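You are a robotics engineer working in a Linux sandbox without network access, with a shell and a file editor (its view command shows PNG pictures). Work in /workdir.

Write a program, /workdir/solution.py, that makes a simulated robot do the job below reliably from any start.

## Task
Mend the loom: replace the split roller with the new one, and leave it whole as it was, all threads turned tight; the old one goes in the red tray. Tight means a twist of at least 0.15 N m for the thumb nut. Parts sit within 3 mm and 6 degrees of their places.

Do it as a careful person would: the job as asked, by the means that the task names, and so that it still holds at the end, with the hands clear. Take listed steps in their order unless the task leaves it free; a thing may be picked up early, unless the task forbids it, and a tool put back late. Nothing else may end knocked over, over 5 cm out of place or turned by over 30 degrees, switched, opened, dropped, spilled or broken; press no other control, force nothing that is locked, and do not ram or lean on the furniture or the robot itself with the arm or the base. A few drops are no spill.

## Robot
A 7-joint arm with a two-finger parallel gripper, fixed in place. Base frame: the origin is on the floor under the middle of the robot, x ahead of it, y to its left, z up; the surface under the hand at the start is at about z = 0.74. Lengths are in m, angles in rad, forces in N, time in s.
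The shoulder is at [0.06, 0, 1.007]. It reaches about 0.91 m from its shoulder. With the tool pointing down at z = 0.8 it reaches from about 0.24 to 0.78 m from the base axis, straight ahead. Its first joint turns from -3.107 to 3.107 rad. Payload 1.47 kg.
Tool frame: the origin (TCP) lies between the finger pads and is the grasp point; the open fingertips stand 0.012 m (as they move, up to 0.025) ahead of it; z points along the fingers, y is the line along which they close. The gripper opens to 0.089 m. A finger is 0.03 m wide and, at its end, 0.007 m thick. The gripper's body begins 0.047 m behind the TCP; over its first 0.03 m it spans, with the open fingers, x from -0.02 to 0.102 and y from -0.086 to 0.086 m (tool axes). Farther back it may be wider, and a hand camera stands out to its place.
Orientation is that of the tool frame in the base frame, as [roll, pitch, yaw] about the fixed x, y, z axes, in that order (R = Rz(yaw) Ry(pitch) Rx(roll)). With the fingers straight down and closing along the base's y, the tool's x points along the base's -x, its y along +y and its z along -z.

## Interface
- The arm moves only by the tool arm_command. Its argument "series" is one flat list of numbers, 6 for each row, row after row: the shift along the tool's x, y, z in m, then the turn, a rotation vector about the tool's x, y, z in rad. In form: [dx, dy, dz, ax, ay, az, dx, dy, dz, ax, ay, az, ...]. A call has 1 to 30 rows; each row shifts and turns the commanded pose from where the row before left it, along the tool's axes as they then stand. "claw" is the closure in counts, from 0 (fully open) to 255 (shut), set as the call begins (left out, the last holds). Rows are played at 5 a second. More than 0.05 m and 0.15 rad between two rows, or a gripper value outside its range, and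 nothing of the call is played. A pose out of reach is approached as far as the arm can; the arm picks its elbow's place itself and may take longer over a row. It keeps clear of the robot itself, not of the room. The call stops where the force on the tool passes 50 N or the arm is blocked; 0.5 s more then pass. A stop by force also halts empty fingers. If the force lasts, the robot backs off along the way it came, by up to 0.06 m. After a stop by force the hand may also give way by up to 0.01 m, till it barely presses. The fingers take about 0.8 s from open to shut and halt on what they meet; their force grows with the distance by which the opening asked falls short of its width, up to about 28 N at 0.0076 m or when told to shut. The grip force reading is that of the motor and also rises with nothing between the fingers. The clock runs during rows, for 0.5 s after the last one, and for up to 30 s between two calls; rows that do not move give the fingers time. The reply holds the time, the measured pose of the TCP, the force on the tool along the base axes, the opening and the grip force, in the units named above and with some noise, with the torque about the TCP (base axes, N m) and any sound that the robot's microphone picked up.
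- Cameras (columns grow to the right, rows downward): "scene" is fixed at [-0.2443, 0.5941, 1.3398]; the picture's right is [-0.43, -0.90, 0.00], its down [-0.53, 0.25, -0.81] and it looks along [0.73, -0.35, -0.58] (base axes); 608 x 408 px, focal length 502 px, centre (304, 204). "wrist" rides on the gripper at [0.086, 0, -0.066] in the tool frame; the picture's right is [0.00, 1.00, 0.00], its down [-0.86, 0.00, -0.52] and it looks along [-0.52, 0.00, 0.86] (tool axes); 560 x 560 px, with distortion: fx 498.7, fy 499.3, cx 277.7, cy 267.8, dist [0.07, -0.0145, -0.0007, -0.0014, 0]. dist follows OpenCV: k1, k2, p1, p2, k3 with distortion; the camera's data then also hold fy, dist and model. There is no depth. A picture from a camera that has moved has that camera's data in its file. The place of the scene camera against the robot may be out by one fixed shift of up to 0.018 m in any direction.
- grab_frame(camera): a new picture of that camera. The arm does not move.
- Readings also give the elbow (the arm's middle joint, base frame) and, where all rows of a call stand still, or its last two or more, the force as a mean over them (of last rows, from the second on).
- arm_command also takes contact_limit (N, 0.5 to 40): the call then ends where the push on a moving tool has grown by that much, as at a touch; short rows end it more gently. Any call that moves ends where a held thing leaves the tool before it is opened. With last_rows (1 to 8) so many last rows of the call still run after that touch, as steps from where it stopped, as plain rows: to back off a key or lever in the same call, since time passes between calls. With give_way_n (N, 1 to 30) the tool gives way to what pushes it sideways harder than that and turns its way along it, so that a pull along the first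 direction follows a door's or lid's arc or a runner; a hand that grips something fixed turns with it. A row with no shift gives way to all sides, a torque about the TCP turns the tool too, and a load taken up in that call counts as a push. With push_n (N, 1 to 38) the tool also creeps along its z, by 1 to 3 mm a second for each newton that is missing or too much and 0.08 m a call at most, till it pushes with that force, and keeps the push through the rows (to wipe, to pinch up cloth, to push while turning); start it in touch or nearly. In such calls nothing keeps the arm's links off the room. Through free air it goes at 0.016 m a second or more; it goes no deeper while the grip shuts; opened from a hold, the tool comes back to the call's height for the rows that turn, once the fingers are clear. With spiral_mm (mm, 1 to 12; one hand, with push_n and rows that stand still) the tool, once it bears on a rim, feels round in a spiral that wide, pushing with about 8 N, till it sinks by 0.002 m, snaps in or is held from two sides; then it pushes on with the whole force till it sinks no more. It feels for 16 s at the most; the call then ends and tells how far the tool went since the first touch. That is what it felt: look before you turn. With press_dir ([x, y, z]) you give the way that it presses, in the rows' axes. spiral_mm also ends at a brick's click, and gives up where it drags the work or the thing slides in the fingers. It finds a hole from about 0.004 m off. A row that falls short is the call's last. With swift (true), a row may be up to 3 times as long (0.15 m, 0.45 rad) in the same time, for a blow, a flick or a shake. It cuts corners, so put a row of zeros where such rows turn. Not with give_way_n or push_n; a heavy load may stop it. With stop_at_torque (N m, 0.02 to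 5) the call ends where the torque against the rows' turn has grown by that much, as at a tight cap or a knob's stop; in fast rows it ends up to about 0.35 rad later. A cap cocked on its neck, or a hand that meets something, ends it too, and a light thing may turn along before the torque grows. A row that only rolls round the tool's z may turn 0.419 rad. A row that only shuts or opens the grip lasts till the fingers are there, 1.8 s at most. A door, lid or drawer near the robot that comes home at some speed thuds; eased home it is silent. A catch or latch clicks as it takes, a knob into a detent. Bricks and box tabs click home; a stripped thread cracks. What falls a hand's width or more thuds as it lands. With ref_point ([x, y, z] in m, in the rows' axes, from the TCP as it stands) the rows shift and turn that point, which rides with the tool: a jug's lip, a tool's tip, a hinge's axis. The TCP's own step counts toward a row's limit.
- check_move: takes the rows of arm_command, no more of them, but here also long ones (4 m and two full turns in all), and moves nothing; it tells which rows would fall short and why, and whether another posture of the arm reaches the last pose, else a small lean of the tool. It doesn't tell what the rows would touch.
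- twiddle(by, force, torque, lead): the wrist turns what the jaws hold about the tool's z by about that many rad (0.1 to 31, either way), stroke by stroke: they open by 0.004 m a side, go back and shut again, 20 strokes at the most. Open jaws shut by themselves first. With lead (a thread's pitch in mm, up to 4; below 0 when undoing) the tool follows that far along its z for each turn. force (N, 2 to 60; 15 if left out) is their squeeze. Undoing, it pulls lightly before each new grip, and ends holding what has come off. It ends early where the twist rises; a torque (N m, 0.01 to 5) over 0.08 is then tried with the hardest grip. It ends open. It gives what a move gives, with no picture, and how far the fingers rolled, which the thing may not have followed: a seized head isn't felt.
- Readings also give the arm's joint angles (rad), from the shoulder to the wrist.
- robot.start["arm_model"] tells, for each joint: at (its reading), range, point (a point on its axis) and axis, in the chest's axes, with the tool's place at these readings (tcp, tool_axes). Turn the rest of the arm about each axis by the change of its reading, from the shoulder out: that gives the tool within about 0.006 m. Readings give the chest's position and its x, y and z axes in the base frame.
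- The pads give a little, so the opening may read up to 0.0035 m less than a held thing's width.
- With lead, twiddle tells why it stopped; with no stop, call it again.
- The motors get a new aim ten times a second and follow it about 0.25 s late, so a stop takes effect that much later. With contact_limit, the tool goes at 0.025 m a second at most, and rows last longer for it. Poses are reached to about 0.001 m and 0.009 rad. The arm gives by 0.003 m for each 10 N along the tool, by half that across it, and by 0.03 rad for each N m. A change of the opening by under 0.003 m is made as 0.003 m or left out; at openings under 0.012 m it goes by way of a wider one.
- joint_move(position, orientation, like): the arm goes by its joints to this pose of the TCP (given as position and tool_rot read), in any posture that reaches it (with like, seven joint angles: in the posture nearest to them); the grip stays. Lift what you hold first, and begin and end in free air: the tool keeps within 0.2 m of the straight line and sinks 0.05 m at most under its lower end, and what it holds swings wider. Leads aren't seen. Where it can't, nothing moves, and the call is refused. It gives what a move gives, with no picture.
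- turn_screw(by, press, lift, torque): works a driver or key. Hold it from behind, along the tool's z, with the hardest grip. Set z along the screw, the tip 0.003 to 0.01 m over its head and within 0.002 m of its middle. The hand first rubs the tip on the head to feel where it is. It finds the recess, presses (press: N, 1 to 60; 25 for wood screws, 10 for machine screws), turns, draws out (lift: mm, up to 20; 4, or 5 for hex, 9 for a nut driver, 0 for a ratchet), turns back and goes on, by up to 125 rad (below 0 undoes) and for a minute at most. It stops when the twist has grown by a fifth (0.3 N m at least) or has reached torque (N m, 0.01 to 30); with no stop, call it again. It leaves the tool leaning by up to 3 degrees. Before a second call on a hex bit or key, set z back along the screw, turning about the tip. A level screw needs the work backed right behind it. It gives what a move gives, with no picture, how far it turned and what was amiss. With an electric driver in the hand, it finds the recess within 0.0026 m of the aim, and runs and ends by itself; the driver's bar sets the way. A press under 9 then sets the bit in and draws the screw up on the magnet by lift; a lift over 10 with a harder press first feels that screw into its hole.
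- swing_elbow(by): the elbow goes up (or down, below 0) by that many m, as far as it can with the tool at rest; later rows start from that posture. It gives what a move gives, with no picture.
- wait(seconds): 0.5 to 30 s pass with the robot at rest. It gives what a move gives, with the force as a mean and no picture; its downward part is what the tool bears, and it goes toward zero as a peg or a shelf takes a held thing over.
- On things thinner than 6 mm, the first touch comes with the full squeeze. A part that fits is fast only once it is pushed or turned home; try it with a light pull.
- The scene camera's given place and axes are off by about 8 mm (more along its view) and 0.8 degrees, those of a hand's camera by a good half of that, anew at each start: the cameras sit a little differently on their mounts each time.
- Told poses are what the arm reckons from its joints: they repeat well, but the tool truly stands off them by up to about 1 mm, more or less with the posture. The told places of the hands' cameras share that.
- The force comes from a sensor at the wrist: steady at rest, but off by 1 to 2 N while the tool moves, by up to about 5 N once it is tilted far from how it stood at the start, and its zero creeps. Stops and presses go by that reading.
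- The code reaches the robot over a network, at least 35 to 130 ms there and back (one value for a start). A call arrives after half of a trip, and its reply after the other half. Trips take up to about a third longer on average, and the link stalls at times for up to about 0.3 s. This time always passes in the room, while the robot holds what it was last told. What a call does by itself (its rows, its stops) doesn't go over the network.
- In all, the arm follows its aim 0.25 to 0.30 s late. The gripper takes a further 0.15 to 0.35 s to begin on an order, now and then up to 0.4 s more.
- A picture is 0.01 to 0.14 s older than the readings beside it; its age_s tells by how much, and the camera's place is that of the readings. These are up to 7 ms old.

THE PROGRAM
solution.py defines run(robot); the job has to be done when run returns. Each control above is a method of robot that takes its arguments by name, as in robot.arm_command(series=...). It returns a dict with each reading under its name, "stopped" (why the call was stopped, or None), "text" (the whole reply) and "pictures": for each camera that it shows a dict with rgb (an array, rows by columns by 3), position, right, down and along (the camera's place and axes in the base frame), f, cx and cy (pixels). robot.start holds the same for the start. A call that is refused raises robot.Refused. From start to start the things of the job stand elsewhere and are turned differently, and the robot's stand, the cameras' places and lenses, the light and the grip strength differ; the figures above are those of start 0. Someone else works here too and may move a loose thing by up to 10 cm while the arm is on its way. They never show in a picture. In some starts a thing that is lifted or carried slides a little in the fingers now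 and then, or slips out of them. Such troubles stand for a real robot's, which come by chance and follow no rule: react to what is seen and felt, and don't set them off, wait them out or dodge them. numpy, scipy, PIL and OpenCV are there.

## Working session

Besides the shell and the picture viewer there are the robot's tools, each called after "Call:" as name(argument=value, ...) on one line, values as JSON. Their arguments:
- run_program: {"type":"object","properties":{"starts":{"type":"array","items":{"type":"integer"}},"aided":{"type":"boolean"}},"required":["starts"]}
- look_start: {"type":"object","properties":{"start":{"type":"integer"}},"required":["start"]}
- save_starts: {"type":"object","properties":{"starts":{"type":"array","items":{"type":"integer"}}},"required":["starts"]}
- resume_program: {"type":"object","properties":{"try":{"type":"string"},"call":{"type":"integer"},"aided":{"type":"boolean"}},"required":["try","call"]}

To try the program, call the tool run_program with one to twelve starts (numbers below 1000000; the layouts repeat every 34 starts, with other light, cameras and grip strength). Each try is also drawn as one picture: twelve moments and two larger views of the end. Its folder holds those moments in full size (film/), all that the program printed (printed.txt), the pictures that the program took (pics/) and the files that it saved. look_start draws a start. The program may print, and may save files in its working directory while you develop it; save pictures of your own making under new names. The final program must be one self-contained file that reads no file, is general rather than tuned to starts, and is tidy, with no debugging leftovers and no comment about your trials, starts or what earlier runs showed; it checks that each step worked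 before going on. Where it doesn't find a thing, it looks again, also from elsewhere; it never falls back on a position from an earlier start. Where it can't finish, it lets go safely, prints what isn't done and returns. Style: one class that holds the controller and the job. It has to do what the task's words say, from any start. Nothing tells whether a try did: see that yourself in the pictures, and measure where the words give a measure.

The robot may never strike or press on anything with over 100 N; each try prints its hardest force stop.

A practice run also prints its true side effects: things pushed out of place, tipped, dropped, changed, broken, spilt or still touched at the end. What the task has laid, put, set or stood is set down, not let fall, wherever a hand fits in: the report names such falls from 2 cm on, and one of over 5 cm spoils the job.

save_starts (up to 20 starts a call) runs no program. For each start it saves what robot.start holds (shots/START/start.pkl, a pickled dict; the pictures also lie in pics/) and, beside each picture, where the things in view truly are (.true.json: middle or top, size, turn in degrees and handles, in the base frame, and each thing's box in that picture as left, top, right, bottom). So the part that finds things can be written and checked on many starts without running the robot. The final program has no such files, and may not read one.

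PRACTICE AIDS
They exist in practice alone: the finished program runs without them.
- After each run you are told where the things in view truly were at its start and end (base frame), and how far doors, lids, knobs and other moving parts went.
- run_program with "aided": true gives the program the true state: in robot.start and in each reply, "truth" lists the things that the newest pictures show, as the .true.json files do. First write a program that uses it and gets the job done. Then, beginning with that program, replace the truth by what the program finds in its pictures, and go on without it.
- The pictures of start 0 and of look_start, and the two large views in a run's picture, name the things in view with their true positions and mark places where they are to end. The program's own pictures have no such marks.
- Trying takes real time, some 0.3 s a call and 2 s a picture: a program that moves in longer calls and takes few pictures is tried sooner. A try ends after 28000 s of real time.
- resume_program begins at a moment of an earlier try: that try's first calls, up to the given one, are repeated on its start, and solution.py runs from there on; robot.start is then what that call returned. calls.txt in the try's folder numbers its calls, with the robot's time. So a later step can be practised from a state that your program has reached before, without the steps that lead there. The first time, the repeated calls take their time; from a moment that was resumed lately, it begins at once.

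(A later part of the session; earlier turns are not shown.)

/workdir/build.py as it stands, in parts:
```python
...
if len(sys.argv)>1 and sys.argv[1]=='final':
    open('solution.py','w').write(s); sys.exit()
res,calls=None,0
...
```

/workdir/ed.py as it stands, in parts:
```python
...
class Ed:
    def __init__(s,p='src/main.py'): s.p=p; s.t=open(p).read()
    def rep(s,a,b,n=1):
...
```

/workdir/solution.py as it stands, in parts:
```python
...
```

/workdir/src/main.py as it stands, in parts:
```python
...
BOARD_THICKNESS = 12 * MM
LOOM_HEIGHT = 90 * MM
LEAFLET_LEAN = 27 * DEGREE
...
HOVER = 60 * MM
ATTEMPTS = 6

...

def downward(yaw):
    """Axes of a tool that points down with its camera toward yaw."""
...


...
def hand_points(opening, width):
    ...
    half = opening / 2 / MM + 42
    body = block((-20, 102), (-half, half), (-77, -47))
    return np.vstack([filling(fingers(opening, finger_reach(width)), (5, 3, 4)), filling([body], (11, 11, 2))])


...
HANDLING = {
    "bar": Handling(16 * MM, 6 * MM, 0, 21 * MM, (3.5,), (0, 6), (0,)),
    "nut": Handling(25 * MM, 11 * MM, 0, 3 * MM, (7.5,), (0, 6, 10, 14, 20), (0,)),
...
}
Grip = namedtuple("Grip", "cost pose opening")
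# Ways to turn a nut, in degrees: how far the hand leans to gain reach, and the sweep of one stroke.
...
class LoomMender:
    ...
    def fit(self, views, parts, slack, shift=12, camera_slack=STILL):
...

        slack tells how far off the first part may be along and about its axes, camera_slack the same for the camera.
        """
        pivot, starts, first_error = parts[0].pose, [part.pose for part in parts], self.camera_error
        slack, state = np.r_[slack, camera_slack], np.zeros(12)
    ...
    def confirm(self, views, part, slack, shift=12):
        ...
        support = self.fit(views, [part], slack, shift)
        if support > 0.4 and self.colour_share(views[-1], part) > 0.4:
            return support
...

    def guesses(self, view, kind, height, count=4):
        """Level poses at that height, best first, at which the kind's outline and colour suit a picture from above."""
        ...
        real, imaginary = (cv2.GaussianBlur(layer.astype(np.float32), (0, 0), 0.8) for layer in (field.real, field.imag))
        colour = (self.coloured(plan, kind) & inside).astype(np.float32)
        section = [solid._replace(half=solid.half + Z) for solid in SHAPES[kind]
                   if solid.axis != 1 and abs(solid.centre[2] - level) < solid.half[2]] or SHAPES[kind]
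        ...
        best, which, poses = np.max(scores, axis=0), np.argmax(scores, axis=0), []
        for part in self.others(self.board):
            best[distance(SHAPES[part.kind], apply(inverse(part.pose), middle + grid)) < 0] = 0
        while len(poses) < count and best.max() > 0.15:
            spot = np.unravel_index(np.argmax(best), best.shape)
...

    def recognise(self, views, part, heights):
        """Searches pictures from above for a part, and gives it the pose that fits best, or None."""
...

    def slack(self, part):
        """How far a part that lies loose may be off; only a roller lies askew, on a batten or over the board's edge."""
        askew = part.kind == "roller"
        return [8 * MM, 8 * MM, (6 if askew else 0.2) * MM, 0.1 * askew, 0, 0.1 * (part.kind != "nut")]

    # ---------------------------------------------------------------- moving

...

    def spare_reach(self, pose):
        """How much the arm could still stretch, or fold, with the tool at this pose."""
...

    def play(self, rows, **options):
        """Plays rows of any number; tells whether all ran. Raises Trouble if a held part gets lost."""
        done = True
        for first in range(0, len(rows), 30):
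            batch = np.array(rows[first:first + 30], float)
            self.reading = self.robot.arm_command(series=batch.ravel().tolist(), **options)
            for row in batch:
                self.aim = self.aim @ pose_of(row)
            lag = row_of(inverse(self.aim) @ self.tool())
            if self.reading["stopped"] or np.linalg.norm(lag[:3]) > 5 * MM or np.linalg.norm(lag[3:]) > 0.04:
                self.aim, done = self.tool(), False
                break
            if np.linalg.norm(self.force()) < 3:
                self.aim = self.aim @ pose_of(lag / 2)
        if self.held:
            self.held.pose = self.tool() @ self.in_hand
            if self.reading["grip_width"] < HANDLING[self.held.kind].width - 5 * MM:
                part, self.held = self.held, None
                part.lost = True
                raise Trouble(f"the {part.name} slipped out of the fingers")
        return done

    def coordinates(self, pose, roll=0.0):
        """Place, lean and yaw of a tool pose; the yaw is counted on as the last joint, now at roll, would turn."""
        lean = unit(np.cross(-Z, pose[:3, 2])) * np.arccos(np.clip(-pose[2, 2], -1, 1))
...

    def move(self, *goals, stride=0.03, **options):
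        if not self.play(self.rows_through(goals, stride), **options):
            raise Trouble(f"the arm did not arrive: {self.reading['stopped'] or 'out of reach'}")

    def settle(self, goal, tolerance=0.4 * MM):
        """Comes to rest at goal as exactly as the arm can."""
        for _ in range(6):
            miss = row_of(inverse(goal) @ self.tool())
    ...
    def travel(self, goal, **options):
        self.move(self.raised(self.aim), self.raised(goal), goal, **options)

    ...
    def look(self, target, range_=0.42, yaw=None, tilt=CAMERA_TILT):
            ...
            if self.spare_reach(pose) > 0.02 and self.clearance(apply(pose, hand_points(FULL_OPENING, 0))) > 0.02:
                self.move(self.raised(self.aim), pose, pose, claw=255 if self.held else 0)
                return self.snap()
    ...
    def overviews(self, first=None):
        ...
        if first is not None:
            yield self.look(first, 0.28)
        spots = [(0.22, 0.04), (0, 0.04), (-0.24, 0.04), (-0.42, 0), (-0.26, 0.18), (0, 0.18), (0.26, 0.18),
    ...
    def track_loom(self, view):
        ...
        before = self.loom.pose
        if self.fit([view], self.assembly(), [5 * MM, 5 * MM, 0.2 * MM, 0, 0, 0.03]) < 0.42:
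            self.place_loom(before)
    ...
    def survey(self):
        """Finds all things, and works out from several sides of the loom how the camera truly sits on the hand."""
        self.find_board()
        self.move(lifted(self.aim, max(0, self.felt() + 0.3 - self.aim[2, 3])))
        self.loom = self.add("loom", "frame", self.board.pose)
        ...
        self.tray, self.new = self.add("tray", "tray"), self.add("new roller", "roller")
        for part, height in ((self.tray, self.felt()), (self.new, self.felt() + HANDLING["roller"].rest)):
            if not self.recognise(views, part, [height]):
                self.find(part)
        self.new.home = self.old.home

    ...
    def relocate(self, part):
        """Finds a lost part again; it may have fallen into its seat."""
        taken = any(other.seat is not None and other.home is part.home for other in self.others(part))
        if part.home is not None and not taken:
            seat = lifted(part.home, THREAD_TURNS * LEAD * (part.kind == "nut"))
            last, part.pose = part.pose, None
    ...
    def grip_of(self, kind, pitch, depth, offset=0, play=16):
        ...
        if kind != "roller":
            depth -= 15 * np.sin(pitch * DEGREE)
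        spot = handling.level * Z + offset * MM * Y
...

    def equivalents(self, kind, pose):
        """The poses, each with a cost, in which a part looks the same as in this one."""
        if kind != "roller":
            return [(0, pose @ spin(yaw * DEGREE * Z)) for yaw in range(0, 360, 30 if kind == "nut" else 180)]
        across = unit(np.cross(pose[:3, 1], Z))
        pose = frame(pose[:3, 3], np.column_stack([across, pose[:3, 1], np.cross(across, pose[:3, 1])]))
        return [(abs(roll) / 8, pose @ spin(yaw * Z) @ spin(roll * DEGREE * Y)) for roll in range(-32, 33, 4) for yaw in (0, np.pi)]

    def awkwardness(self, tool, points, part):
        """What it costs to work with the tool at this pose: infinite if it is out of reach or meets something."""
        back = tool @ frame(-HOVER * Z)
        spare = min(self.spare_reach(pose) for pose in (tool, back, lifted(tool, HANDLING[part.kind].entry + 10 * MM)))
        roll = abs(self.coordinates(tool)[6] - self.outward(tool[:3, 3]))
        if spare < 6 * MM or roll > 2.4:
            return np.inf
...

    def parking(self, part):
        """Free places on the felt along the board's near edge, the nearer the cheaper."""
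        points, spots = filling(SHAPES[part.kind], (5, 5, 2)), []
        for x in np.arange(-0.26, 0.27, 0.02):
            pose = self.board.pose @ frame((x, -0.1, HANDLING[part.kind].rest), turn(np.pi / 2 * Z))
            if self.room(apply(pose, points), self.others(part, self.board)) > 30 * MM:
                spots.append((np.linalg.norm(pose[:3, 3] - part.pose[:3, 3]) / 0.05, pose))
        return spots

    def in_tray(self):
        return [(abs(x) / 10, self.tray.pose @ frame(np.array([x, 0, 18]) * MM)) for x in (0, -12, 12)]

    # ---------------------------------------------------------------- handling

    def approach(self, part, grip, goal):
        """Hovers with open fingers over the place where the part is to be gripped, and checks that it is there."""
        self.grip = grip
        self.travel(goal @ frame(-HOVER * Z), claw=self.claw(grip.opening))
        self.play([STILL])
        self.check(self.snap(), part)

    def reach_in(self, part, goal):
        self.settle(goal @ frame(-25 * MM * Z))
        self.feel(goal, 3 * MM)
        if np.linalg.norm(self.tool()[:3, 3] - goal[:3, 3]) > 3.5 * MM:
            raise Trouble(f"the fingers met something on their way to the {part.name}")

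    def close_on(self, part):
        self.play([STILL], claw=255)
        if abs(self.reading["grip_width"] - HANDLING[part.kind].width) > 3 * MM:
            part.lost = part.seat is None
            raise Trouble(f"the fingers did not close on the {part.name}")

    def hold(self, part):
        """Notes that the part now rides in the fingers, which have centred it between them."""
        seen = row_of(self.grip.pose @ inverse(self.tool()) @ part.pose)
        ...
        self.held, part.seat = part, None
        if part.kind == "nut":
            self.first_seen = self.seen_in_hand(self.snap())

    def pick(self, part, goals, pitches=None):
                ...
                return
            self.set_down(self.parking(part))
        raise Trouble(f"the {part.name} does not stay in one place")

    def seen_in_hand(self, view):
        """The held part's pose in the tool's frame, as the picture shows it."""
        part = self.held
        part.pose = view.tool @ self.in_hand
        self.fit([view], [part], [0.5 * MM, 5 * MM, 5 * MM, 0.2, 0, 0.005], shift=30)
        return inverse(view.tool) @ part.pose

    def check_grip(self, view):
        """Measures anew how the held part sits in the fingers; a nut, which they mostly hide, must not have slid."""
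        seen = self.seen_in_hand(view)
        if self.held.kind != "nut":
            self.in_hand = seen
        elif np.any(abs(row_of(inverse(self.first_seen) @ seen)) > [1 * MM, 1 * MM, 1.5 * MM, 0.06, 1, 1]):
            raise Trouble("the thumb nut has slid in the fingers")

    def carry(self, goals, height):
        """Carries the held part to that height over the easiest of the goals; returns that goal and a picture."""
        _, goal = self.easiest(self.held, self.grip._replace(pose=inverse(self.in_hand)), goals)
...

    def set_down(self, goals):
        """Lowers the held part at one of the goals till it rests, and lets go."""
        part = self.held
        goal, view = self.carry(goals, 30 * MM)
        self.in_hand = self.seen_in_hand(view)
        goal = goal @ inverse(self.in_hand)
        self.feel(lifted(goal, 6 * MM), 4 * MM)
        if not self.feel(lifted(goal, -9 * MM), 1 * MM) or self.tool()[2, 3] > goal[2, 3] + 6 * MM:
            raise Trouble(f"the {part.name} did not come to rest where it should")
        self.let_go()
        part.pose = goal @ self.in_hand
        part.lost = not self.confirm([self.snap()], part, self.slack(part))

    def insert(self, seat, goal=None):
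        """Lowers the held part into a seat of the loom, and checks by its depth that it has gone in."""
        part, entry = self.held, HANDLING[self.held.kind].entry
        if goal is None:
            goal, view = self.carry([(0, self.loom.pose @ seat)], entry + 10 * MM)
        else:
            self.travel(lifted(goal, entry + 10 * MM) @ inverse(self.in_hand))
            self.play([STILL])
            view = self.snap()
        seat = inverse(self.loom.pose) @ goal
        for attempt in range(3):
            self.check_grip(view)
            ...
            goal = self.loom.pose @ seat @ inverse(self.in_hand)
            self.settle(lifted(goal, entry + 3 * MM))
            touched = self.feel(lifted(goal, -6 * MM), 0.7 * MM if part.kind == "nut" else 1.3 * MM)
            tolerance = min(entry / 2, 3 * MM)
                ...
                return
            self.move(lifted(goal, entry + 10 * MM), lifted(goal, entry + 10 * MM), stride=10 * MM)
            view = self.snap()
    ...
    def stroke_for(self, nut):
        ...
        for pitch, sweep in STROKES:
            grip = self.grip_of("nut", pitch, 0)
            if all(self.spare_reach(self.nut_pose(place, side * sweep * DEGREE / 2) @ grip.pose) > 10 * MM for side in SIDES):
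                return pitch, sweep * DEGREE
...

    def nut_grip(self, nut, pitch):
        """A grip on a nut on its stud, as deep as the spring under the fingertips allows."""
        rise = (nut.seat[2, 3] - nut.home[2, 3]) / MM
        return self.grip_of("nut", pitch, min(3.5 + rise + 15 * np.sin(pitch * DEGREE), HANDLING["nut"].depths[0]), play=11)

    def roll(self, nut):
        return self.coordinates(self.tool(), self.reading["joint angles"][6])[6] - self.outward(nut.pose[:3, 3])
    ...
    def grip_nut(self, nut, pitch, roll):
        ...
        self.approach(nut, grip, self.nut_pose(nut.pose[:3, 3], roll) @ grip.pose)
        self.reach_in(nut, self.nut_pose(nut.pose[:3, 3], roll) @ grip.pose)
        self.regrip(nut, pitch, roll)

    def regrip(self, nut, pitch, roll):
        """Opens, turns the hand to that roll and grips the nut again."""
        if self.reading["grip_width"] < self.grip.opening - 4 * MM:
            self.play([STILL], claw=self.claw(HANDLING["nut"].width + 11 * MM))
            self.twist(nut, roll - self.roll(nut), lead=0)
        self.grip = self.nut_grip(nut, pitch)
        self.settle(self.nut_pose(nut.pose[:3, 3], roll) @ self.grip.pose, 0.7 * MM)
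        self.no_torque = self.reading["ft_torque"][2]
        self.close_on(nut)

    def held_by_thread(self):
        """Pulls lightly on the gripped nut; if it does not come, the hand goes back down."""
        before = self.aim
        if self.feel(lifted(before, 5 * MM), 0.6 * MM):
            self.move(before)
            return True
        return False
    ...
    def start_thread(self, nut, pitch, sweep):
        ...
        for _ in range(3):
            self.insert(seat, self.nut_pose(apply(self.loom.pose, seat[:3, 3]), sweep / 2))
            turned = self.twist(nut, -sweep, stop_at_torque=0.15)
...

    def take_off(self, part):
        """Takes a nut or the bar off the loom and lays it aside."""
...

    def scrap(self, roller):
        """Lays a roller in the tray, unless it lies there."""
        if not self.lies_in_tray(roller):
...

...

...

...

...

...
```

View /workdir/o.png

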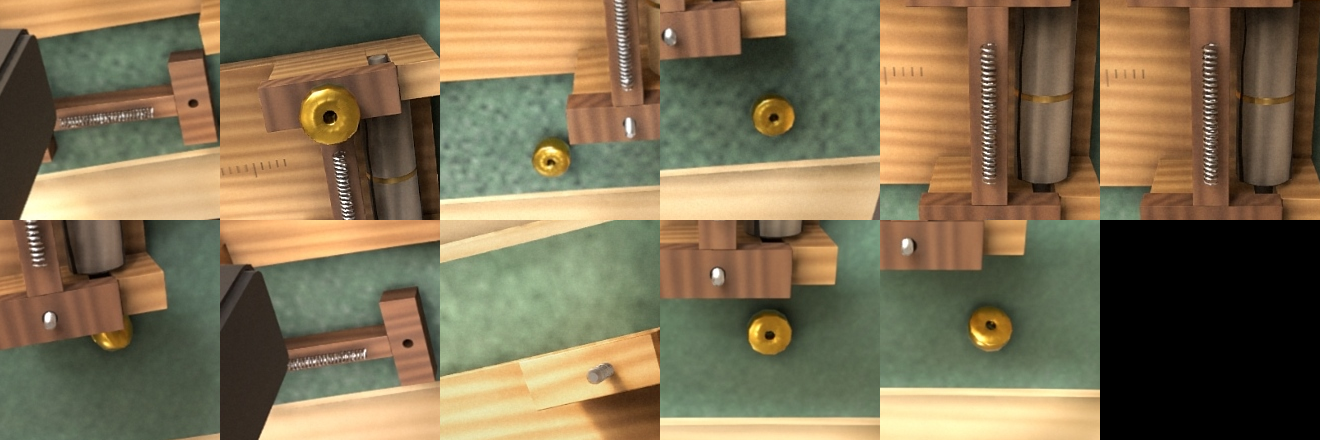

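```bash
cd /workdir && python - <<'EOF'
s=open('src/main.py').read()
s=s[:s.index('def run(robot):')]+'''
np.set_printoptions(suppress=True, precision=1)
def run(robot):
    m=LoomMender(robot); C=[m.tool()]
    def play(rows,tag,**k):
        m.reading=robot.arm_command(series=np.array(rows,float).ravel().tolist(),**k)
        for r in rows: C[0]=C[0]@pose_of(np.array(r,float))
        m.aim=C[0]; t=m.tool(); out.append(f"{tag}{(t[:3,3]-C[0][:3,3])*1000}".replace('  ',' '))
    for place in ((0.58,0.36,0.95),(0.42,0.30,0.92)):
        out=[]
        g=frame(place,downward(m.outward(np.array(place))+2.0))
        play(m.rows_through([g]),'go'); play([STILL],'st'); play([STILL]*5,'st5')
        print(*out); out=[]
        for k in range(3):
            play([[0,0,.015,0,0,0]],'dn'); play([STILL],'st')
            play([[0,0,0,0,0,.38]]*5,'h'); play([[0,0,0,0,0,.38]]*6,'tw'); play([[0,0,-.015,0,0,0]]+[[0,0,0,0,0,-.38]]*11,'bk'); play([STILL],'st')
            print(*out); out=[]
        for k in range(3):
            play([[0,0,.0013,0,0,0]]*6,'f',contact_limit=3); play([[0,0,.0013,0,0,0]]*6,'f',contact_limit=3); play([[0,0,.0013,0,0,0]]*6,'f',contact_limit=3)
            play([[0,0,-.0234,0,0,0]],'up'); play([STILL],'st')
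            print(*out); out=[]
        for d in (.0005,.0005,.0005,.0005,-.0005,-.0005,-.0005,-.0005): play([[d,0,0,0,0,0]],'x')
        print(*out)
'''
open('solution.py','w').write(s)
EOF
```

```text
(no output)
```

Call:
run_program(starts=[29], aided=true)

```text
start 29: the program ran to its end; ended at 122 s after 88 calls; force stops 0; side effects: none; picture: runs/017_start29/film.png
truly, at the start (base frame, m): roller middle [0.505, 0.463, 0.793], turned 45.0 degrees; spring bar middle [0.524, 0.445, 0.823], turned -45.0 degrees; roller middle [0.345, 0.577, 0.766], turned 61.0 degrees; spring bar middle [0.657, 0.312, 0.823], turned -45.0 degrees; thumb nut middle [0.485, 0.406, 0.834], turned -45.0 degrees; thumb nut middle [0.563, 0.484, 0.834], turned -45.0 degrees; thumb nut middle [0.618, 0.273, 0.834], turned -45.0 degrees; thumb nut middle [0.696, 0.351, 0.834], turned -45.0 degrees; split roller middle [0.675, 0.294, 0.793], turned 45.0 degrees; scrap tray top [0.785, 0.177, 0.756], turned -45.0 degrees
truly, at the end (base frame, m): roller middle [0.505, 0.463, 0.793], turned 45.0 degrees; spring bar middle [0.524, 0.445, 0.823], turned -45.0 degrees; roller middle [0.345, 0.577, 0.766], turned 61.0 degrees; spring bar middle [0.657, 0.312, 0.823], turned -45.0 degrees; thumb nut middle [0.485, 0.406, 0.834], turned -45.0 degrees; thumb nut middle [0.563, 0.484, 0.834], turned -45.0 degrees; thumb nut middle [0.618, 0.273, 0.834], turned -45.0 degrees; thumb nut middle [0.696, 0.351, 0.834], turned -45.0 degrees; split roller middle [0.675, 0.294, 0.793], turned 45.0 degrees; scrap tray top [0.785, 0.177, 0.756], turned -45.0 degrees; green project board middle [0.58, 0.339, 0.748], turned -45.0 degrees; loom frame middle [0.59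, 0.378, 0.793], turned -45.0 degrees; red tray middle [0.785, 0.177, 0.763], turned -45.0 degrees
go[-0.3 0.1 0.8] st[-0.3 0.1 -0.2] st5[-0.3 0.1 -0.1]
dn[ 0.1 -0.1 0.5] st[-0.2 -0. -0.5] h[-0.4 0.5 -0.6] tw[-0.2 -0.7 -0.2] bk[-0.2 0.5 -0.4] st[ 0.1 0.1 -0.5]
dn[-0.8 0.1 0. ] st[-0.6 0.2 -0.2] h[-0.8 0.1 -0.5] tw[-0.1 -0.5 -0.7] bk[ 0.3 -0.9 -0.3] st[ 0. -0.6 -0.5]
dn[ 0.4 -0.5 0.1] st[ 0. -0.5 -0.3] h[-0.4 -0.3 -0.7] tw[-0.1 -0.7 -0.1] bk[ 0.6 -1.  0.2] st[ 0. -0.6 -0.2]
f[-0.1 0.3 -0.6] f[ 0.1 -0.1 -0.5] f[ 0.2 -0. -0.5] up[-0.1 0.1 -0.3] st[-0.1 -0.1 -0.7]
f[-0.4 0.2 -0.8] f[ 0.  0.1 -0.4] f[ 0.2 -0. -0.4] up[-0.2 0.1 0. ] st[-0.3 -0.1 -0.5]
f[-0.4 -0.2 -0.7] f[ 0.2 -0.2 -0.5] f[ 0.3 0.1 -0.4] up[-0.4 -0.6 -0.7] st[-0.5 -0.5 -0.1]
x[-0.1 -0.9 -0.3] x[-0.1 -0. -0.2] x[-0.5 -0.3 -0.3] x[-0.1 -0.6 -0.3] x[-0.5 -0.4 -0.3] x[ 0.3 -0.2 -0.5] x[-0.3 0.2 -0.4] x[-0.4 -0.6 -0.5]
go[-0.3 0.1 -0.1] st[ 0. -0. -0.1] st5[ 0. -0. -0.1]
dn[ 0. -0.4 -0.5] st[-0.3 -0.3 -0.5] h[-0.2 -0.5 -0.8] tw[-0.1 0.1 -0.3] bk[-0.2 0.6 -0.3] st[ 0.2 0.4 -0.4]
dn[ 0.2 0.3 -0.6] st[-0.2 -0.2 -0.2] h[ 0.2 -0.6 -0.1] tw[-0.5 -0.3 0. ] bk[ 0.1 -0.4 -0.3] st[ 0.3 -0.4 -0.3]
dn[-0.5 -0.3 -0.2] st[-0.6 -0.4 -0.1] h[-0.1 -0. -0.4] tw[-0.4 -0.3 -0.6] bk[ 0.1 -0. -0.2] st[ 0.2 -0. -0.3]
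f[ 0.1 -0. -0.9] f[-0.1 -0.1 -0.5] f[-0.2 0.2 -0.7] up[-0.1 -0.2 0.1] st[-0.1 -0.3 -0.3]
f[ 0.2 -0.3 -0.7] f[ 0. -0.2 -0.2] f[ 0. -0.5 -0.6] up[-0.6 -0.6 -0.5] st[-0.4 -0.4 -0.4]
f[ 0. -0.4 -0.2] f[ 0.1 -0.5 -0.2] f[-0.7 -0.6 -0.5] up[-0.6 -0.4 -0.7] st[-0.3 -0. -0.4]
x[ 0.2 -0.2 -0.4] x[ 0.6 -0.4 -0.4] x[-0.2 0.3 -0.5] x[ 0.4 -0.1 -0.5] x[-0.  0.2 -0.6] x[-0.5 0.4 -0.5] x[-0. -0.4 -0.5] x[-0.6 -0.2 -0.5]
```

```bash
cd /workdir && cp src/main.py src/main_v2.py && python - <<'EOF'
from ed import Ed
e=Ed()
e.rep('ATTEMPTS = 6','ATTEMPTS = 10')
e.rep('''def downward(yaw):''','''def tilt_of(pose):
    return np.arccos(np.clip(pose[2, 2], -1, 1))


def levelled(pose):
    return frame(pose[:3, 3], turn(heading(pose[:3, 0]) * Z))


def downward(yaw):''')
e.rep('''    body = block((-20, 102), (-half, half), (-77, -47))
    return np.vstack([filling(fingers(opening, finger_reach(width)), (5, 3, 4)), filling([body], (11, 11, 2))])''',
'''    body, wrist = block((-20, 102), (-half, half), (-77, -47)), block((-45, 45), (-45, 45), (-250, -90))
    return np.vstack([filling(fingers(opening, finger_reach(width)), (5, 3, 4)), filling([body, wrist], (10, 10, 4))])''')
e.rep('''    "bar": Handling(16 * MM, 6 * MM, 0, 21 * MM, (3.5,), (0, 6), (0,)),''','''    "bar": Handling(16 * MM, 6 * MM, 0, 21 * MM, (3.5,), (0, 6, 14, -14, 24, -24), (0, -18, 18)),''')
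e.rep('''Grip = namedtuple''','''# How a nut can lie: the tilt of its axis in degrees, the height of its head's middle, and the tilt to give it next.
NUT_RESTS = ((0, 11 * MM, 0), (52, 12.3 * MM, 0), (90, 12.2 * MM, 52), (180, 4.7 * MM, 106))
Grip = namedtuple''')
# ---- pictures
e.rep('''        slack tells how far off the first part may be along and about its axes, camera_slack the same for the camera.
        """
        pivot, starts, first_error = parts[0].pose, [part.pose for part in parts], self.camera_error''',
'''        slack tells how far off the first part may be along and about its levelled axes, camera_slack the same for the camera.
        """
        pivot, starts, first_error = levelled(parts[0].pose), [part.pose for part in parts], self.camera_error''')
e.rep('if support > 0.4 and self.colour_share(views[-1], part) > 0.4:','if support > 0.33 and self.colour_share(views[-1], part) > 0.4:')
e.rep('''        colour = (self.coloured(plan, kind) & inside).astype(np.float32)
''','''        colour = self.coloured(plan, kind) & inside
        eye, known = camera[:3, 3], [part for part in self.others() if part.kind == kind]
        colour[colour] = self.visible(view, eye + 2 * (middle + grid[colour] - eye), known)
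        colour = colour.astype(np.float32)
''')
e.rep('''        for part in self.others(self.board):
            best[distance(SHAPES[part.kind], apply(inverse(part.pose), middle + grid)) < 0] = 0
        while len(poses) < count and best.max() > 0.15:''','''        while len(poses) < count and best.max() > 0.1:''')
e.rep('def guesses(self, view, kind, height, count=4):','def guesses(self, view, kind, height, count=3):')
e.fn('recognise','''
    def postures(self, kind, pose):
        """The poses, about a level one, in which a part of that kind may have come to rest."""
        if kind == "nut":
            angles = [(yaw, -tilt, 0) for tilt, _, _ in NUT_RESTS for yaw in range(0, 360 if tilt % 180 else 1, 30)]
        else:
            angles = product([0], [0] if kind == "tray" else range(-48, 49, 12), range(-36, 37, 18) if kind == "bar" else [0])
        middle = frame(LOOKS[kind].level * Z)
        return [pose @ middle @ frame(axes=axes) @ inverse(middle)
                for axes in Rotation.from_euler("ZXY", list(angles), degrees=True).as_matrix()]

    def likeness(self, views, part, pose, shift):
        """A quick measure of how well the pictures show the part in about that pose."""
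        part.pose, qualities = pose, [np.zeros(30 * len(views))]
        for view in views:
            points, ways = self.edges(view, [part])
            if len(points) > 20:
                qualities.append(self.matches(view, points, ways, 2, shift)[2])
        return np.concatenate(qualities).mean()

    def recognise(self, views, part):
        """Searches pictures, the last one from above, for a loose part; gives it the pose that fits best, or None."""
        part.pose, stereo = None, len(views) > 1
        loose = part.kind in HANDLING
        heights = HANDLING[part.kind].rest + np.array([0, 35, 70]) * MM if loose else [0]
        seeds = [pose for height in heights for pose in self.guesses(views[-1], part.kind, self.felt() + height)]
        shift, found = 22 if stereo else 5, [(0.42, None)]
        ranked = sorted(((self.likeness(views, part, pose, shift), pose) for seed in seeds
                         for pose in self.postures(part.kind, seed)), key=lambda entry: -entry[0])
        tilts = [0.15 * (part.kind in ("bar", "roller")), 0.15 * (part.kind == "bar")]
        for _, part.pose in ranked[:10]:
            if self.confirm(views, part, [10 * MM, 10 * MM, (20 if stereo else 3) * MM, *tilts, 0.15], shift):
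                self.bed_down(part)
                support = self.confirm(views, part, self.slack(part), shift=2)
                if part.kind != "roller" or any(self.has_ring(view, part) for view in views):
                    found.append((support, part.pose))
        part.pose = max(found, key=lambda entry: entry[0])[1]
        return part.pose is not None

    def bed_down(self, part):
        """Lays a part that is seen nearly flat on the felt, the table or the loom's base exactly there."""
        middle, rest = frame(LOOKS[part.kind].level * Z), LOOKS[part.kind].level
        pose = part.pose @ middle
        if part.kind == "nut":
            rest = self.rest_of(part)[1]
        elif tilt_of(pose) < 0.05 and part.kind != "roller":
            pose = levelled(pose)
        else:
            return
        for height in self.felt() + rest + np.array([0, -BOARD_THICKNESS, LOOM_BASE]):
            if abs(pose[2, 3] - height) < 3.5 * MM:
                part.pose = lifted(pose, height - pose[2, 3]) @ inverse(middle)

    def rest_of(self, nut):
        return min(NUT_RESTS, key=lambda rest: abs(rest[0] * DEGREE - tilt_of(nut.pose)))
''')
e.rep('LOOM_HEIGHT = 90 * MM','LOOM_BASE = 18 * MM\nLOOM_HEIGHT = 90 * MM')
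e.fn('slack','''
    def slack(self, part):
        """How far a part that lies loose may be off; a roller also rests askew, on a batten or over the board's edge."""
        askew = part.kind == "roller"
        return [8 * MM, 8 * MM, (1.5 if askew else 0.1) * MM, 0.01 * askew, 0, 0.1]
''')
# ---- moving
e.fn('force','')
e.fn('spare_reach','''
    def wrist(self, pose):
        """Where the wrist joint is with the tool at this pose; it stands off the tool's axis toward the shoulder."""
        flange = pose[:3, 3] - self.hand_length * pose[:3, 2]
        return flange + self.hand_offset * unit(np.cross(pose[:3, 2], np.cross(self.shoulder - flange, pose[:3, 2])))

    def spare_reach(self, pose):
        """How much the arm could still stretch, or fold, with the tool at this pose."""
        span = np.linalg.norm(self.wrist(pose) - self.shoulder)
        return min(self.arm_length - span, span - 0.22)
''')
e.fn('play','''
    def play(self, rows, **options):
        """Plays rows of any number; tells whether all ran. Raises Trouble if a held part gets lost."""
        done, start = True, self.aim
        for first in range(0, len(rows), 30):
            batch = np.array(rows[first:first + 30], float)
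            self.reading = self.robot.arm_command(series=batch.ravel().tolist(), **options)
            for row in batch:
                self.aim = self.aim @ pose_of(row)
            lag = row_of(inverse(self.aim) @ self.tool())
            if self.reading["stopped"] or np.linalg.norm(lag[:3]) > 5 * MM or np.linalg.norm(lag[3:]) > 0.04:
                # After a touch the arm's own aim stays on the line of the rows; after other stops it is where the tool is.
                way = unit((self.aim - start)[:3, 3])
                on_line = frame(way * (way @ (self.tool() - start)[:3, 3])) @ start
                self.aim, done = on_line if "force on the tool changed" in str(self.reading["stopped"]) else self.tool(), False
                break
        if self.held:
            self.held.pose = self.tool() @ self.in_hand
            if self.reading["grip_width"] < 2.5 * MM:
                part, self.held = self.held, None
                part.lost = True
                raise Trouble(f"the {part.name} slipped out of the fingers")
        return done
''')
e.fn('move','''
    def move(self, *goals, stride=0.03, **options):
        """Goes through free air; what the tool misses its aim by there slowly corrects the reckoning."""
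        if not self.play(self.rows_through(goals, stride), **options):
            raise Trouble(f"the arm did not arrive: {self.reading['stopped'] or 'out of reach'}")
        self.aim = self.aim @ pose_of(row_of(inverse(self.aim) @ self.tool()) / 6)
''')
e.fn('settle','')
e.rep("self.move(self.raised(self.aim), pose, pose, claw=255 if self.held else 0)","self.move(self.raised(self.aim), pose, pose, claw=0)")
e.rep('''        self.move(self.raised(self.aim), self.raised(goal), goal, **options)''','''        self.move(self.raised(self.aim), self.raised(goal), goal, goal, **options)''')
# ---- finding
e.rep('''[5 * MM, 5 * MM, 0.2 * MM, 0, 0, 0.03]) < 0.42:''','''[5 * MM, 5 * MM, 0.1 * MM, 0, 0, 0.03], shift=22) < 0.3:''')
e.fn('find','''
    def examine(self, part):
        """Looks closely, from several sides, at where the part seems to be; tells whether it is there."""
        target = apply(part.pose, LOOKS[part.kind].level * Z)
        sides = [(side * np.pi / 2, 0) for side in SIDES if part is not self.tray] + [(0, CAMERA_TILT)]
        return self.recognise([self.look(target, 0.27, self.outward(target) + yaw, tilt) for yaw, tilt in sides], part)

    def find(self, part):
        """Searches for a loose part: where it was last, then all over the board and round it."""
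        last = None if part.pose is None else np.r_[part.pose[:2, 3], self.felt()]
        part.pose, part.lost = None, True
        for view in self.overviews(last):
            if self.recognise([view], part) and self.examine(part):
                part.lost = False
                return
        raise Trouble(f"the {part.name} is not to be found")
''')
e.rep('yield self.look(first, 0.28)','yield self.look(first, 0.36)')
e.rep('''        self.find_board()
        self.move(lifted''','''        self.parts, self.loom = [], None
        self.find_board()
        self.move(lifted''')
e.rep('''        for part, height in ((self.tray, self.felt()), (self.new, self.felt() + HANDLING["roller"].rest)):
            if not self.recognise(views, part, [height]):
                self.find(part)
''','''        for part, pictures in ((self.tray, views), (self.new, views[::-1])):
            if not (any(self.recognise([view], part) for view in pictures) and (part is self.tray or self.examine(part))):
                self.find(part)
''')
# ---- grasps
e.fn('equivalents','''
    def equivalents(self, kind, pose):
        """The poses, each with a cost, in which a part looks the same as in this one."""
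        if kind == "roller":
            across = unit(np.cross(pose[:3, 1], Z))
            pose = frame(pose[:3, 3], np.column_stack([across, pose[:3, 1], np.cross(across, pose[:3, 1])]))
            return [(abs(roll) / 8, pose @ spin(yaw * Z) @ spin(roll * DEGREE * Y))
                    for roll in range(-32, 33, 4) for yaw in (0, np.pi)]
        step = 180 if kind == "bar" else 30 if abs(pose[2, 2]) > 0.99 else 360
        return [(0, pose @ spin(yaw * DEGREE * Z)) for yaw in range(0, 360, step)]
''')
e.rep('''        if spare < 6 * MM or roll > 2.4:''','''        if spare < 6 * MM or roll > 2.4 or self.wrist(tool)[2] < self.felt() + 0.1:''')
e.rep('''            depth -= 15 * np.sin(pitch * DEGREE)''','''            depth -= 15 * abs(np.sin(pitch * DEGREE))''')
e.fn('plan','''
    def grips(self, kind, pitches=None):
        handling = HANDLING[kind]
        return [self.grip_of(kind, *choice)
                for choice in product(pitches or handling.pitches, handling.depths, handling.offsets, (16, 8))]

    def tipping_grips(self, nut, change):
        """Grips on a tipped nut with which it can be turned back by so many degrees, the fingers' corners off the ground."""
        height, grips = self.rest_of(nut)[1], []
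        head = inverse(nut.pose) @ levelled(nut.pose @ frame(HANDLING["nut"].level * Z))
        for yaw, first, play in product(range(0, 360, 30), range(-28, 67, 4) if change else [0], (16, 8)):
            last = first + change * np.sign(180 - yaw)
            if (change and yaw % 180 != 90) or not -28 <= last <= 66:
                continue
            ends = [(height, first * DEGREE), (HANDLING["nut"].level if change < 60 else 14 * MM, last * DEGREE)]
            depth, shift = max((min((level - 1.5 * MM + shift * np.sin(pitch) - 15 * MM * abs(np.sin(pitch))) / np.cos(pitch)
                                    for level, pitch in ends), shift) for shift in np.array([0, -3, 3, -6, 6]) * MM * bool(change))
            axes = downward(yaw * DEGREE) @ turn(first * DEGREE * Y)
            pose = head @ frame(axes @ [shift, 0, depth - finger_reach(HANDLING["nut"].width)], axes)
            if depth > 0:
                grips.append(Grip(max(abs(first), abs(last)) / 15 + (play < 16), pose, HANDLING["nut"].width + play * MM))
        return grips

    def plan(self, part, goals, grips):
        """The grip that best suits both where the part is and one of the goals, with the pose to take it in, or None."""
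        best = np.inf, None
        for grip in sorted(grips, key=lambda grip: grip.cost):
            here, pose = self.easiest(part, grip, [(grip.cost, part.pose)], best[0])
            if pose is not None:
                cost, goal = self.easiest(part, grip, [(here + cost, goal) for cost, goal in goals], best[0])
                if goal is not None:
                    best = cost, (grip, pose)
        return best[1]
''')
e.fn('parking','''
    def parking(self, part):
        """Free places on the felt along the board's near edge, and for the bar on the loom's base; the nearer the cheaper."""
        points, rest = filling(SHAPES[part.kind], (5, 5, 2)), HANDLING[part.kind].rest
        spots = [(self.board.pose @ frame((x, -0.1, rest), turn(np.pi / 2 * Z)), self.board) for x in np.arange(-0.26, 0.27, 0.02)]
        if part.kind == "bar":
            spots.append((lifted(self.loom.pose, LOOM_BASE), self.loom))
        return [(np.linalg.norm((pose - part.pose)[:2, 3]) / 0.05, pose) for pose, ground in spots
                if self.room(apply(pose, points), self.others(part, self.board, ground)) > 25 * MM]

    def tipped_parking(self, nut, tilt):
        """The free places for a nut that is to lie at that tilt (degrees), pointing any way."""
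        if not tilt:
            return self.parking(nut)
        tipped = spin(-tilt * DEGREE * X) @ frame(-HANDLING["nut"].level * Z)
        rim = filling([post(9, (6.5, 15.5))], (2, 2, 2)) @ turn(np.pi / 4 * Z)
        tipped = lifted(tipped, -apply(tipped, rim)[:, 2].min())
        return [(cost, pose @ spin(yaw * DEGREE * Z) @ tipped) for cost, pose in self.parking(nut) for yaw in range(0, 360, 30)]
''')
# ---- handling
e.rep('''        self.travel(goal @ frame(-HOVER * Z), claw=self.claw(grip.opening))
        self.play([STILL])
''','''        self.travel(goal @ frame(-HOVER * Z), claw=self.claw(grip.opening))
''')
e.rep('''        self.settle(goal @ frame(-25 * MM * Z))
''','''        self.move(goal @ frame(-25 * MM * Z))
''')
e.rep('''            raise Trouble(f"the fingers met something''','''            part.lost = part.seat is None
            raise Trouble(f"the fingers met something''')
e.fn('close_on','''
    def close_on(self, part):
        self.play([STILL], claw=255)
        tipped = part.kind == "nut" and tilt_of(part.pose) > 0.5
        if not -(11 if tipped else 3) * MM < self.reading["grip_width"] - HANDLING[part.kind].width < 3 * MM:
            part.lost = part.seat is None
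            raise Trouble(f"the fingers did not close on the {part.name}")
''')
e.rep('''        if part.kind == "nut":
            self.first_seen = self.seen_in_hand(self.snap())
''','''        if part.kind == "nut":
            self.first_seen = self.seen_in_hand(self.snap())
''')
e.fn('pick','''
    def take(self, part, chosen):
        """Grips a part as planned and lifts it clear."""
        if not chosen:
            part.lost = part.seat is None
            raise Trouble(f"there is no way to grip the {part.name}")
        grip, planned = chosen
        twin = inverse(part.pose) @ planned
        self.approach(part, grip, planned @ grip.pose)
        pose = part.pose @ twin
        self.reach_in(part, pose @ grip.pose)
        self.close_on(part)
        entry = HANDLING[part.kind].entry * (part.seat is not None)
        part.pose = pose
        self.hold(part)
        if self.feel(lifted(self.aim, entry + 8 * MM), 4 * MM, limit=5):
            raise Trouble(f"the {part.name} does not come up")

    def pick(self, part, goals, pitches=None):
        """Takes up a part with a grip that suits the goals; if there is none, it is first moved to a handier place."""
        chosen = self.plan(part, goals, self.grips(part.kind, pitches))
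        if not chosen:
            self.take(part, self.plan(part, self.parking(part), self.grips(part.kind)))
            self.set_down(self.parking(part))
            chosen = self.plan(part, goals, self.grips(part.kind, pitches))
        self.take(part, chosen)
''')
e.fn('seen_in_hand','''
    def seen_in_hand(self, view):
        """The held part's pose in the tool's frame, as the picture shows it; of a nut, only how high it sits."""
        part = self.held
        part.pose = view.tool @ self.in_hand
        slack = [0.5 * MM, 0, 5 * MM, 0, 0, 0] if part.kind == "nut" else [0.5 * MM, 5 * MM, 5 * MM, 0.2, 0, 0.005]
        self.fit([view], [part], slack, shift=40)
        return inverse(view.tool) @ part.pose
''')
e.fn('check_grip','''
    def check_grip(self, view):
        """Measures anew how the held part sits in the fingers; a nut, which they mostly hide, must not have slid."""
        part, seen = self.held, self.seen_in_hand(view)
        if part.kind != "nut":
            self.in_hand = seen
        if (self.reading["grip_width"] < HANDLING[part.kind].width - 3 * MM
                or part.kind == "nut" and np.linalg.norm((seen - self.first_seen)[:3, 3]) > 1.3 * MM):
            raise Trouble(f"the {part.name} has slid in the fingers")
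''')
e.fn('carry','''
    def easiest_goal(self, goals):
        goal = self.easiest(self.held, self.grip._replace(pose=inverse(self.in_hand)), goals)[1]
        if goal is None:
            raise Trouble(f"the {self.held.name} cannot be put in place as it is held")
        return goal

    def carry(self, goal, height):
        """Carries the held part to that height over the goal and takes a picture."""
        self.travel(lifted(goal, height) @ inverse(self.in_hand))
        return self.snap()
''')
e.fn('set_down','''
    def set_down(self, goals):
        """Lowers the held part at one of the goals till it rests, and lets go."""
        part, goal = self.held, self.easiest_goal(goals)
        view = self.carry(goal, 30 * MM)
        if part.kind != "nut":
            self.in_hand = self.seen_in_hand(view)
        above = goal @ inverse(self.in_hand)
        rests = self.feel(lifted(above, 6 * MM), 3 * MM) or self.feel(lifted(above, -12 * MM), 1.2 * MM)
        if not rests or self.tool()[2, 3] > above[2, 3] + 15 * MM:
            raise Trouble(f"the {part.name} did not come to rest where it should")
        self.let_go()
        part.pose = goal
        part.lost = tilt_of(goal) > 0.7 or not self.confirm([self.snap()], part, self.slack(part), shift=22)
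''')
e.rep('''    def insert(self, seat, goal=None):
        """Lowers the held part into a seat of the loom, and checks by its depth that it has gone in."""
        part, entry = self.held, HANDLING[self.held.kind].entry
        if goal is None:
            goal, view = self.carry([(0, self.loom.pose @ seat)], entry + 10 * MM)
        else:
            self.travel(lifted(goal, entry + 10 * MM) @ inverse(self.in_hand))
            self.play([STILL])
            view = self.snap()
        seat = inverse(self.loom.pose) @ goal
''','''    def insert(self, goal):
        """Lowers the held part into its place in the loom, and checks by its depth that it has gone in."""
        part, entry = self.held, HANDLING[self.held.kind].entry
        seat, view = inverse(self.loom.pose) @ goal, self.carry(goal, entry + 12 * MM)
''')
e.rep('''            self.settle(lifted(goal, entry + 3 * MM))
''','''            self.move(lifted(goal, entry + 5 * MM))
''')
e.rep('''self.move(lifted(goal, entry + 10 * MM), lifted(goal, entry + 10 * MM), stride=10 * MM)''','''self.move(lifted(goal, entry + 12 * MM), lifted(goal, entry + 12 * MM), stride=10 * MM)''')
# ---- nuts
e.rep('''            grip = self.grip_of("nut", pitch, 0)
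''','''            grip = self.grip_of("nut", pitch, 0, offset=6 * bool(pitch))
''')
e.fn('nut_grip','''
    def nut_grip(self, nut, pitch):
        """A grip on a nut on its stud that keeps the fingertips well above the spring."""
        depth = 2 + (nut.seat[2, 3] - nut.home[2, 3]) / MM + 9 * np.sin(pitch * DEGREE)
        return self.grip_of("nut", pitch, min(depth, HANDLING["nut"].depths[0]), offset=6 * bool(pitch), play=12)
''')
e.fn('twist','''
    def screw_rows(self, angle, rise, pace=0.41):
        """Rows that turn the hand about the axis of the nut that it grips, anticlockwise from above."""
        leans = abs(self.grip.pose[2, 2]) < 0.9999
        count = int(abs(angle) / (min(pace, 0.14) if leans else pace)) + 1
        screw = frame(rise / count * Z, turn(angle / count * Z))
        return [row_of(inverse(self.grip.pose) @ screw @ self.grip.pose)] * count

    def twist(self, nut, angle, pace=0.41, **options):
        """Turns the gripped nut along its thread; returns how far it got."""
        before = self.roll(nut)
        self.play(self.screw_rows(angle, LEAD * angle / FULL_TURN, pace), **options)
        turned = self.roll(nut) - before
        if nut.seat is not None:
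            nut.seat = lifted(nut.seat, LEAD * turned / FULL_TURN)
            nut.seat[2, 3] = np.clip(nut.seat[2, 3], nut.home[2, 3], nut.home[2, 3] + THREAD_TURNS * LEAD)
            nut.pose = self.loom.pose @ nut.seat
        return turned
''')
e.rep('''        self.reach_in(nut, self.nut_pose(nut.pose[:3, 3], roll) @ grip.pose)
        self.regrip(nut, pitch, roll)
''','''        self.reach_in(nut, self.nut_pose(nut.pose[:3, 3], roll) @ grip.pose)
        self.no_torque = self.reading["ft_torque"][2]
        self.close_on(nut)
''')
e.fn('regrip','''
    def regrip(self, nut, pitch, roll):
        """Lets go of the nut, turns the hand above it to that roll, sees where it now is and grips it again."""
        self.play([STILL], claw=self.claw(self.nut_grip(nut, pitch).opening))
        rise = np.r_[15 * MM * self.aim[2, :3], 0, 0, 0]
        self.play([rise] + self.screw_rows(roll - self.roll(nut), 0) + [STILL])
        self.track_loom(self.snap())
        self.grip = self.nut_grip(nut, pitch)
        self.move(self.nut_pose(nut.pose[:3, 3], roll) @ self.grip.pose, stride=6 * MM)
        self.no_torque = self.reading["ft_torque"][2]
        self.close_on(nut)
''')
e.rep('''            self.move(before)
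            return True''','''            self.play(self.rows_through([before]))
            return True''')
e.rep('self.insert(seat, self.nut_pose(','self.insert(self.nut_pose(')
# ---- job
e.fn('take_off','''
    def lay_aside(self, part):
        """Lays a part that has fallen on something, or tipped over, upright in a free place."""
        for _ in range(8):
            if part.lost:
                self.find(part)
            places = self.parking(part)
            height = part.pose[2, 3] - HANDLING[part.kind].rest
            if tilt_of(part.pose) < 0.02 and min(abs(height - level) for level in self.grounds(part)) < 2 * MM:
                return
            if part.kind == "nut" and tilt_of(part.pose) > 0.5:
                tilt, _, target = self.rest_of(part)
                for target in (target, tilt):
                    places = self.tipped_parking(part, target)
                    chosen = self.plan(part, places, self.tipping_grips(part, tilt - target))
                    if chosen:
                        break
            else:
                chosen = self.plan(part, places, self.grips(part.kind))
            self.take(part, chosen)
            self.set_down(places)
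        raise Trouble(f"the {part.name} does not stay upright")

    def grounds(self, part):
        return [self.felt(), self.felt() - BOARD_THICKNESS] + [self.felt() + LOOM_BASE] * (part.kind == "bar")

    def take_off(self, part):
        """Takes a nut or the bar off the loom and lays it aside."""
        if part.seat is not None:
            if part.kind == "nut":
                self.unscrew(part)
            else:
                self.pick(part, self.parking(part))
            self.set_down(self.parking(part))
        self.lay_aside(part)
''')
e.fn('scrap','''
    def scrap(self, roller):
        """Lays a roller in the tray, unless it lies there."""
        if not self.examine(self.tray):
            self.find(self.tray)
        if not self.lies_in_tray(roller):
            self.pick(roller, self.in_tray())
            self.set_down(self.in_tray())
            if not self.examine(self.tray):
                self.find(self.tray)
        self.check(self.snap(), roller)
        if not self.lies_in_tray(roller):
            raise Trouble(f"the {roller.name} is not in the tray")
''')
e.rep('self.insert(part.home)','self.insert(self.easiest_goal([(0, self.loom.pose @ part.home)]))')
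e.rep('''        if nut.seat is None:
            self.pick(nut, [(0''','''        if nut.seat is None:
            self.lay_aside(nut)
            self.pick(nut, [(0''')
e.rep('''        if not self.sits(view, nut, nut.home):
            raise''','''        if not self.sits(view, nut, nut.home):
            self.take_off(nut)
            raise''')
e.rep('''tight but not down on the bar''','''jammed before it was down on the bar''')
e.rep('the thumb nut is jammed','the thumb nut jammed')
e.fn('inspect','''
    def inspect(self):
        """Looks once more at the tray and the mended end, which leaves the hand high above them."""
        self.scrap(self.old)
        view = self.look(self.bars[self.end].pose[:3, 3], 0.27, tilt=0.2)
        self.track_loom(view)
        wrong = [part.name for part in (self.new, self.bars[self.end], *(self.nuts[self.end, side] for side in SIDES))
                 if not self.sits(view, part, part.home)]
        if wrong:
            raise Trouble("not seen in place: " + ", ".join(wrong))
''')
e.rep('''            self.set_down(self.parking(self.held))
''','''            tilt = self.rest_of(self.held)[0] if self.held.kind == "nut" else 0
            self.set_down(self.tipped_parking(self.held, tilt))
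''')
e.rep('''                if self.loom.lost:
                    self.find_loom()
                for part in self.parts:
                    if part.lost:
                        self.relocate(part)
''','''                for part in self.parts:
                    if part.lost and action != self.survey:
                        self.relocate(part)
''')
e.rep('''        """Finds a lost part again; it may have fallen into its seat."""
''','''        """Finds a lost part again; it may have fallen into its seat."""
        if part is self.loom:
            return self.find_loom()
''')
e.rep('''            self.survey()
''','''            self.persist(self.survey)
''')
e.save()
EOF
grep -n "recognise(\|self.force()\|settle" src/main.py
```

```text
500:    def recognise(self, views, part):
724:        return self.recognise([self.look(target, 0.27, self.outward(target) + yaw, tilt) for yaw, tilt in sides], part)
731:            if self.recognise([view], part) and self.examine(part):
771:            if not (any(self.recognise([view], part) for view in pictures) and (part is self.tray or self.examine(part))):
```

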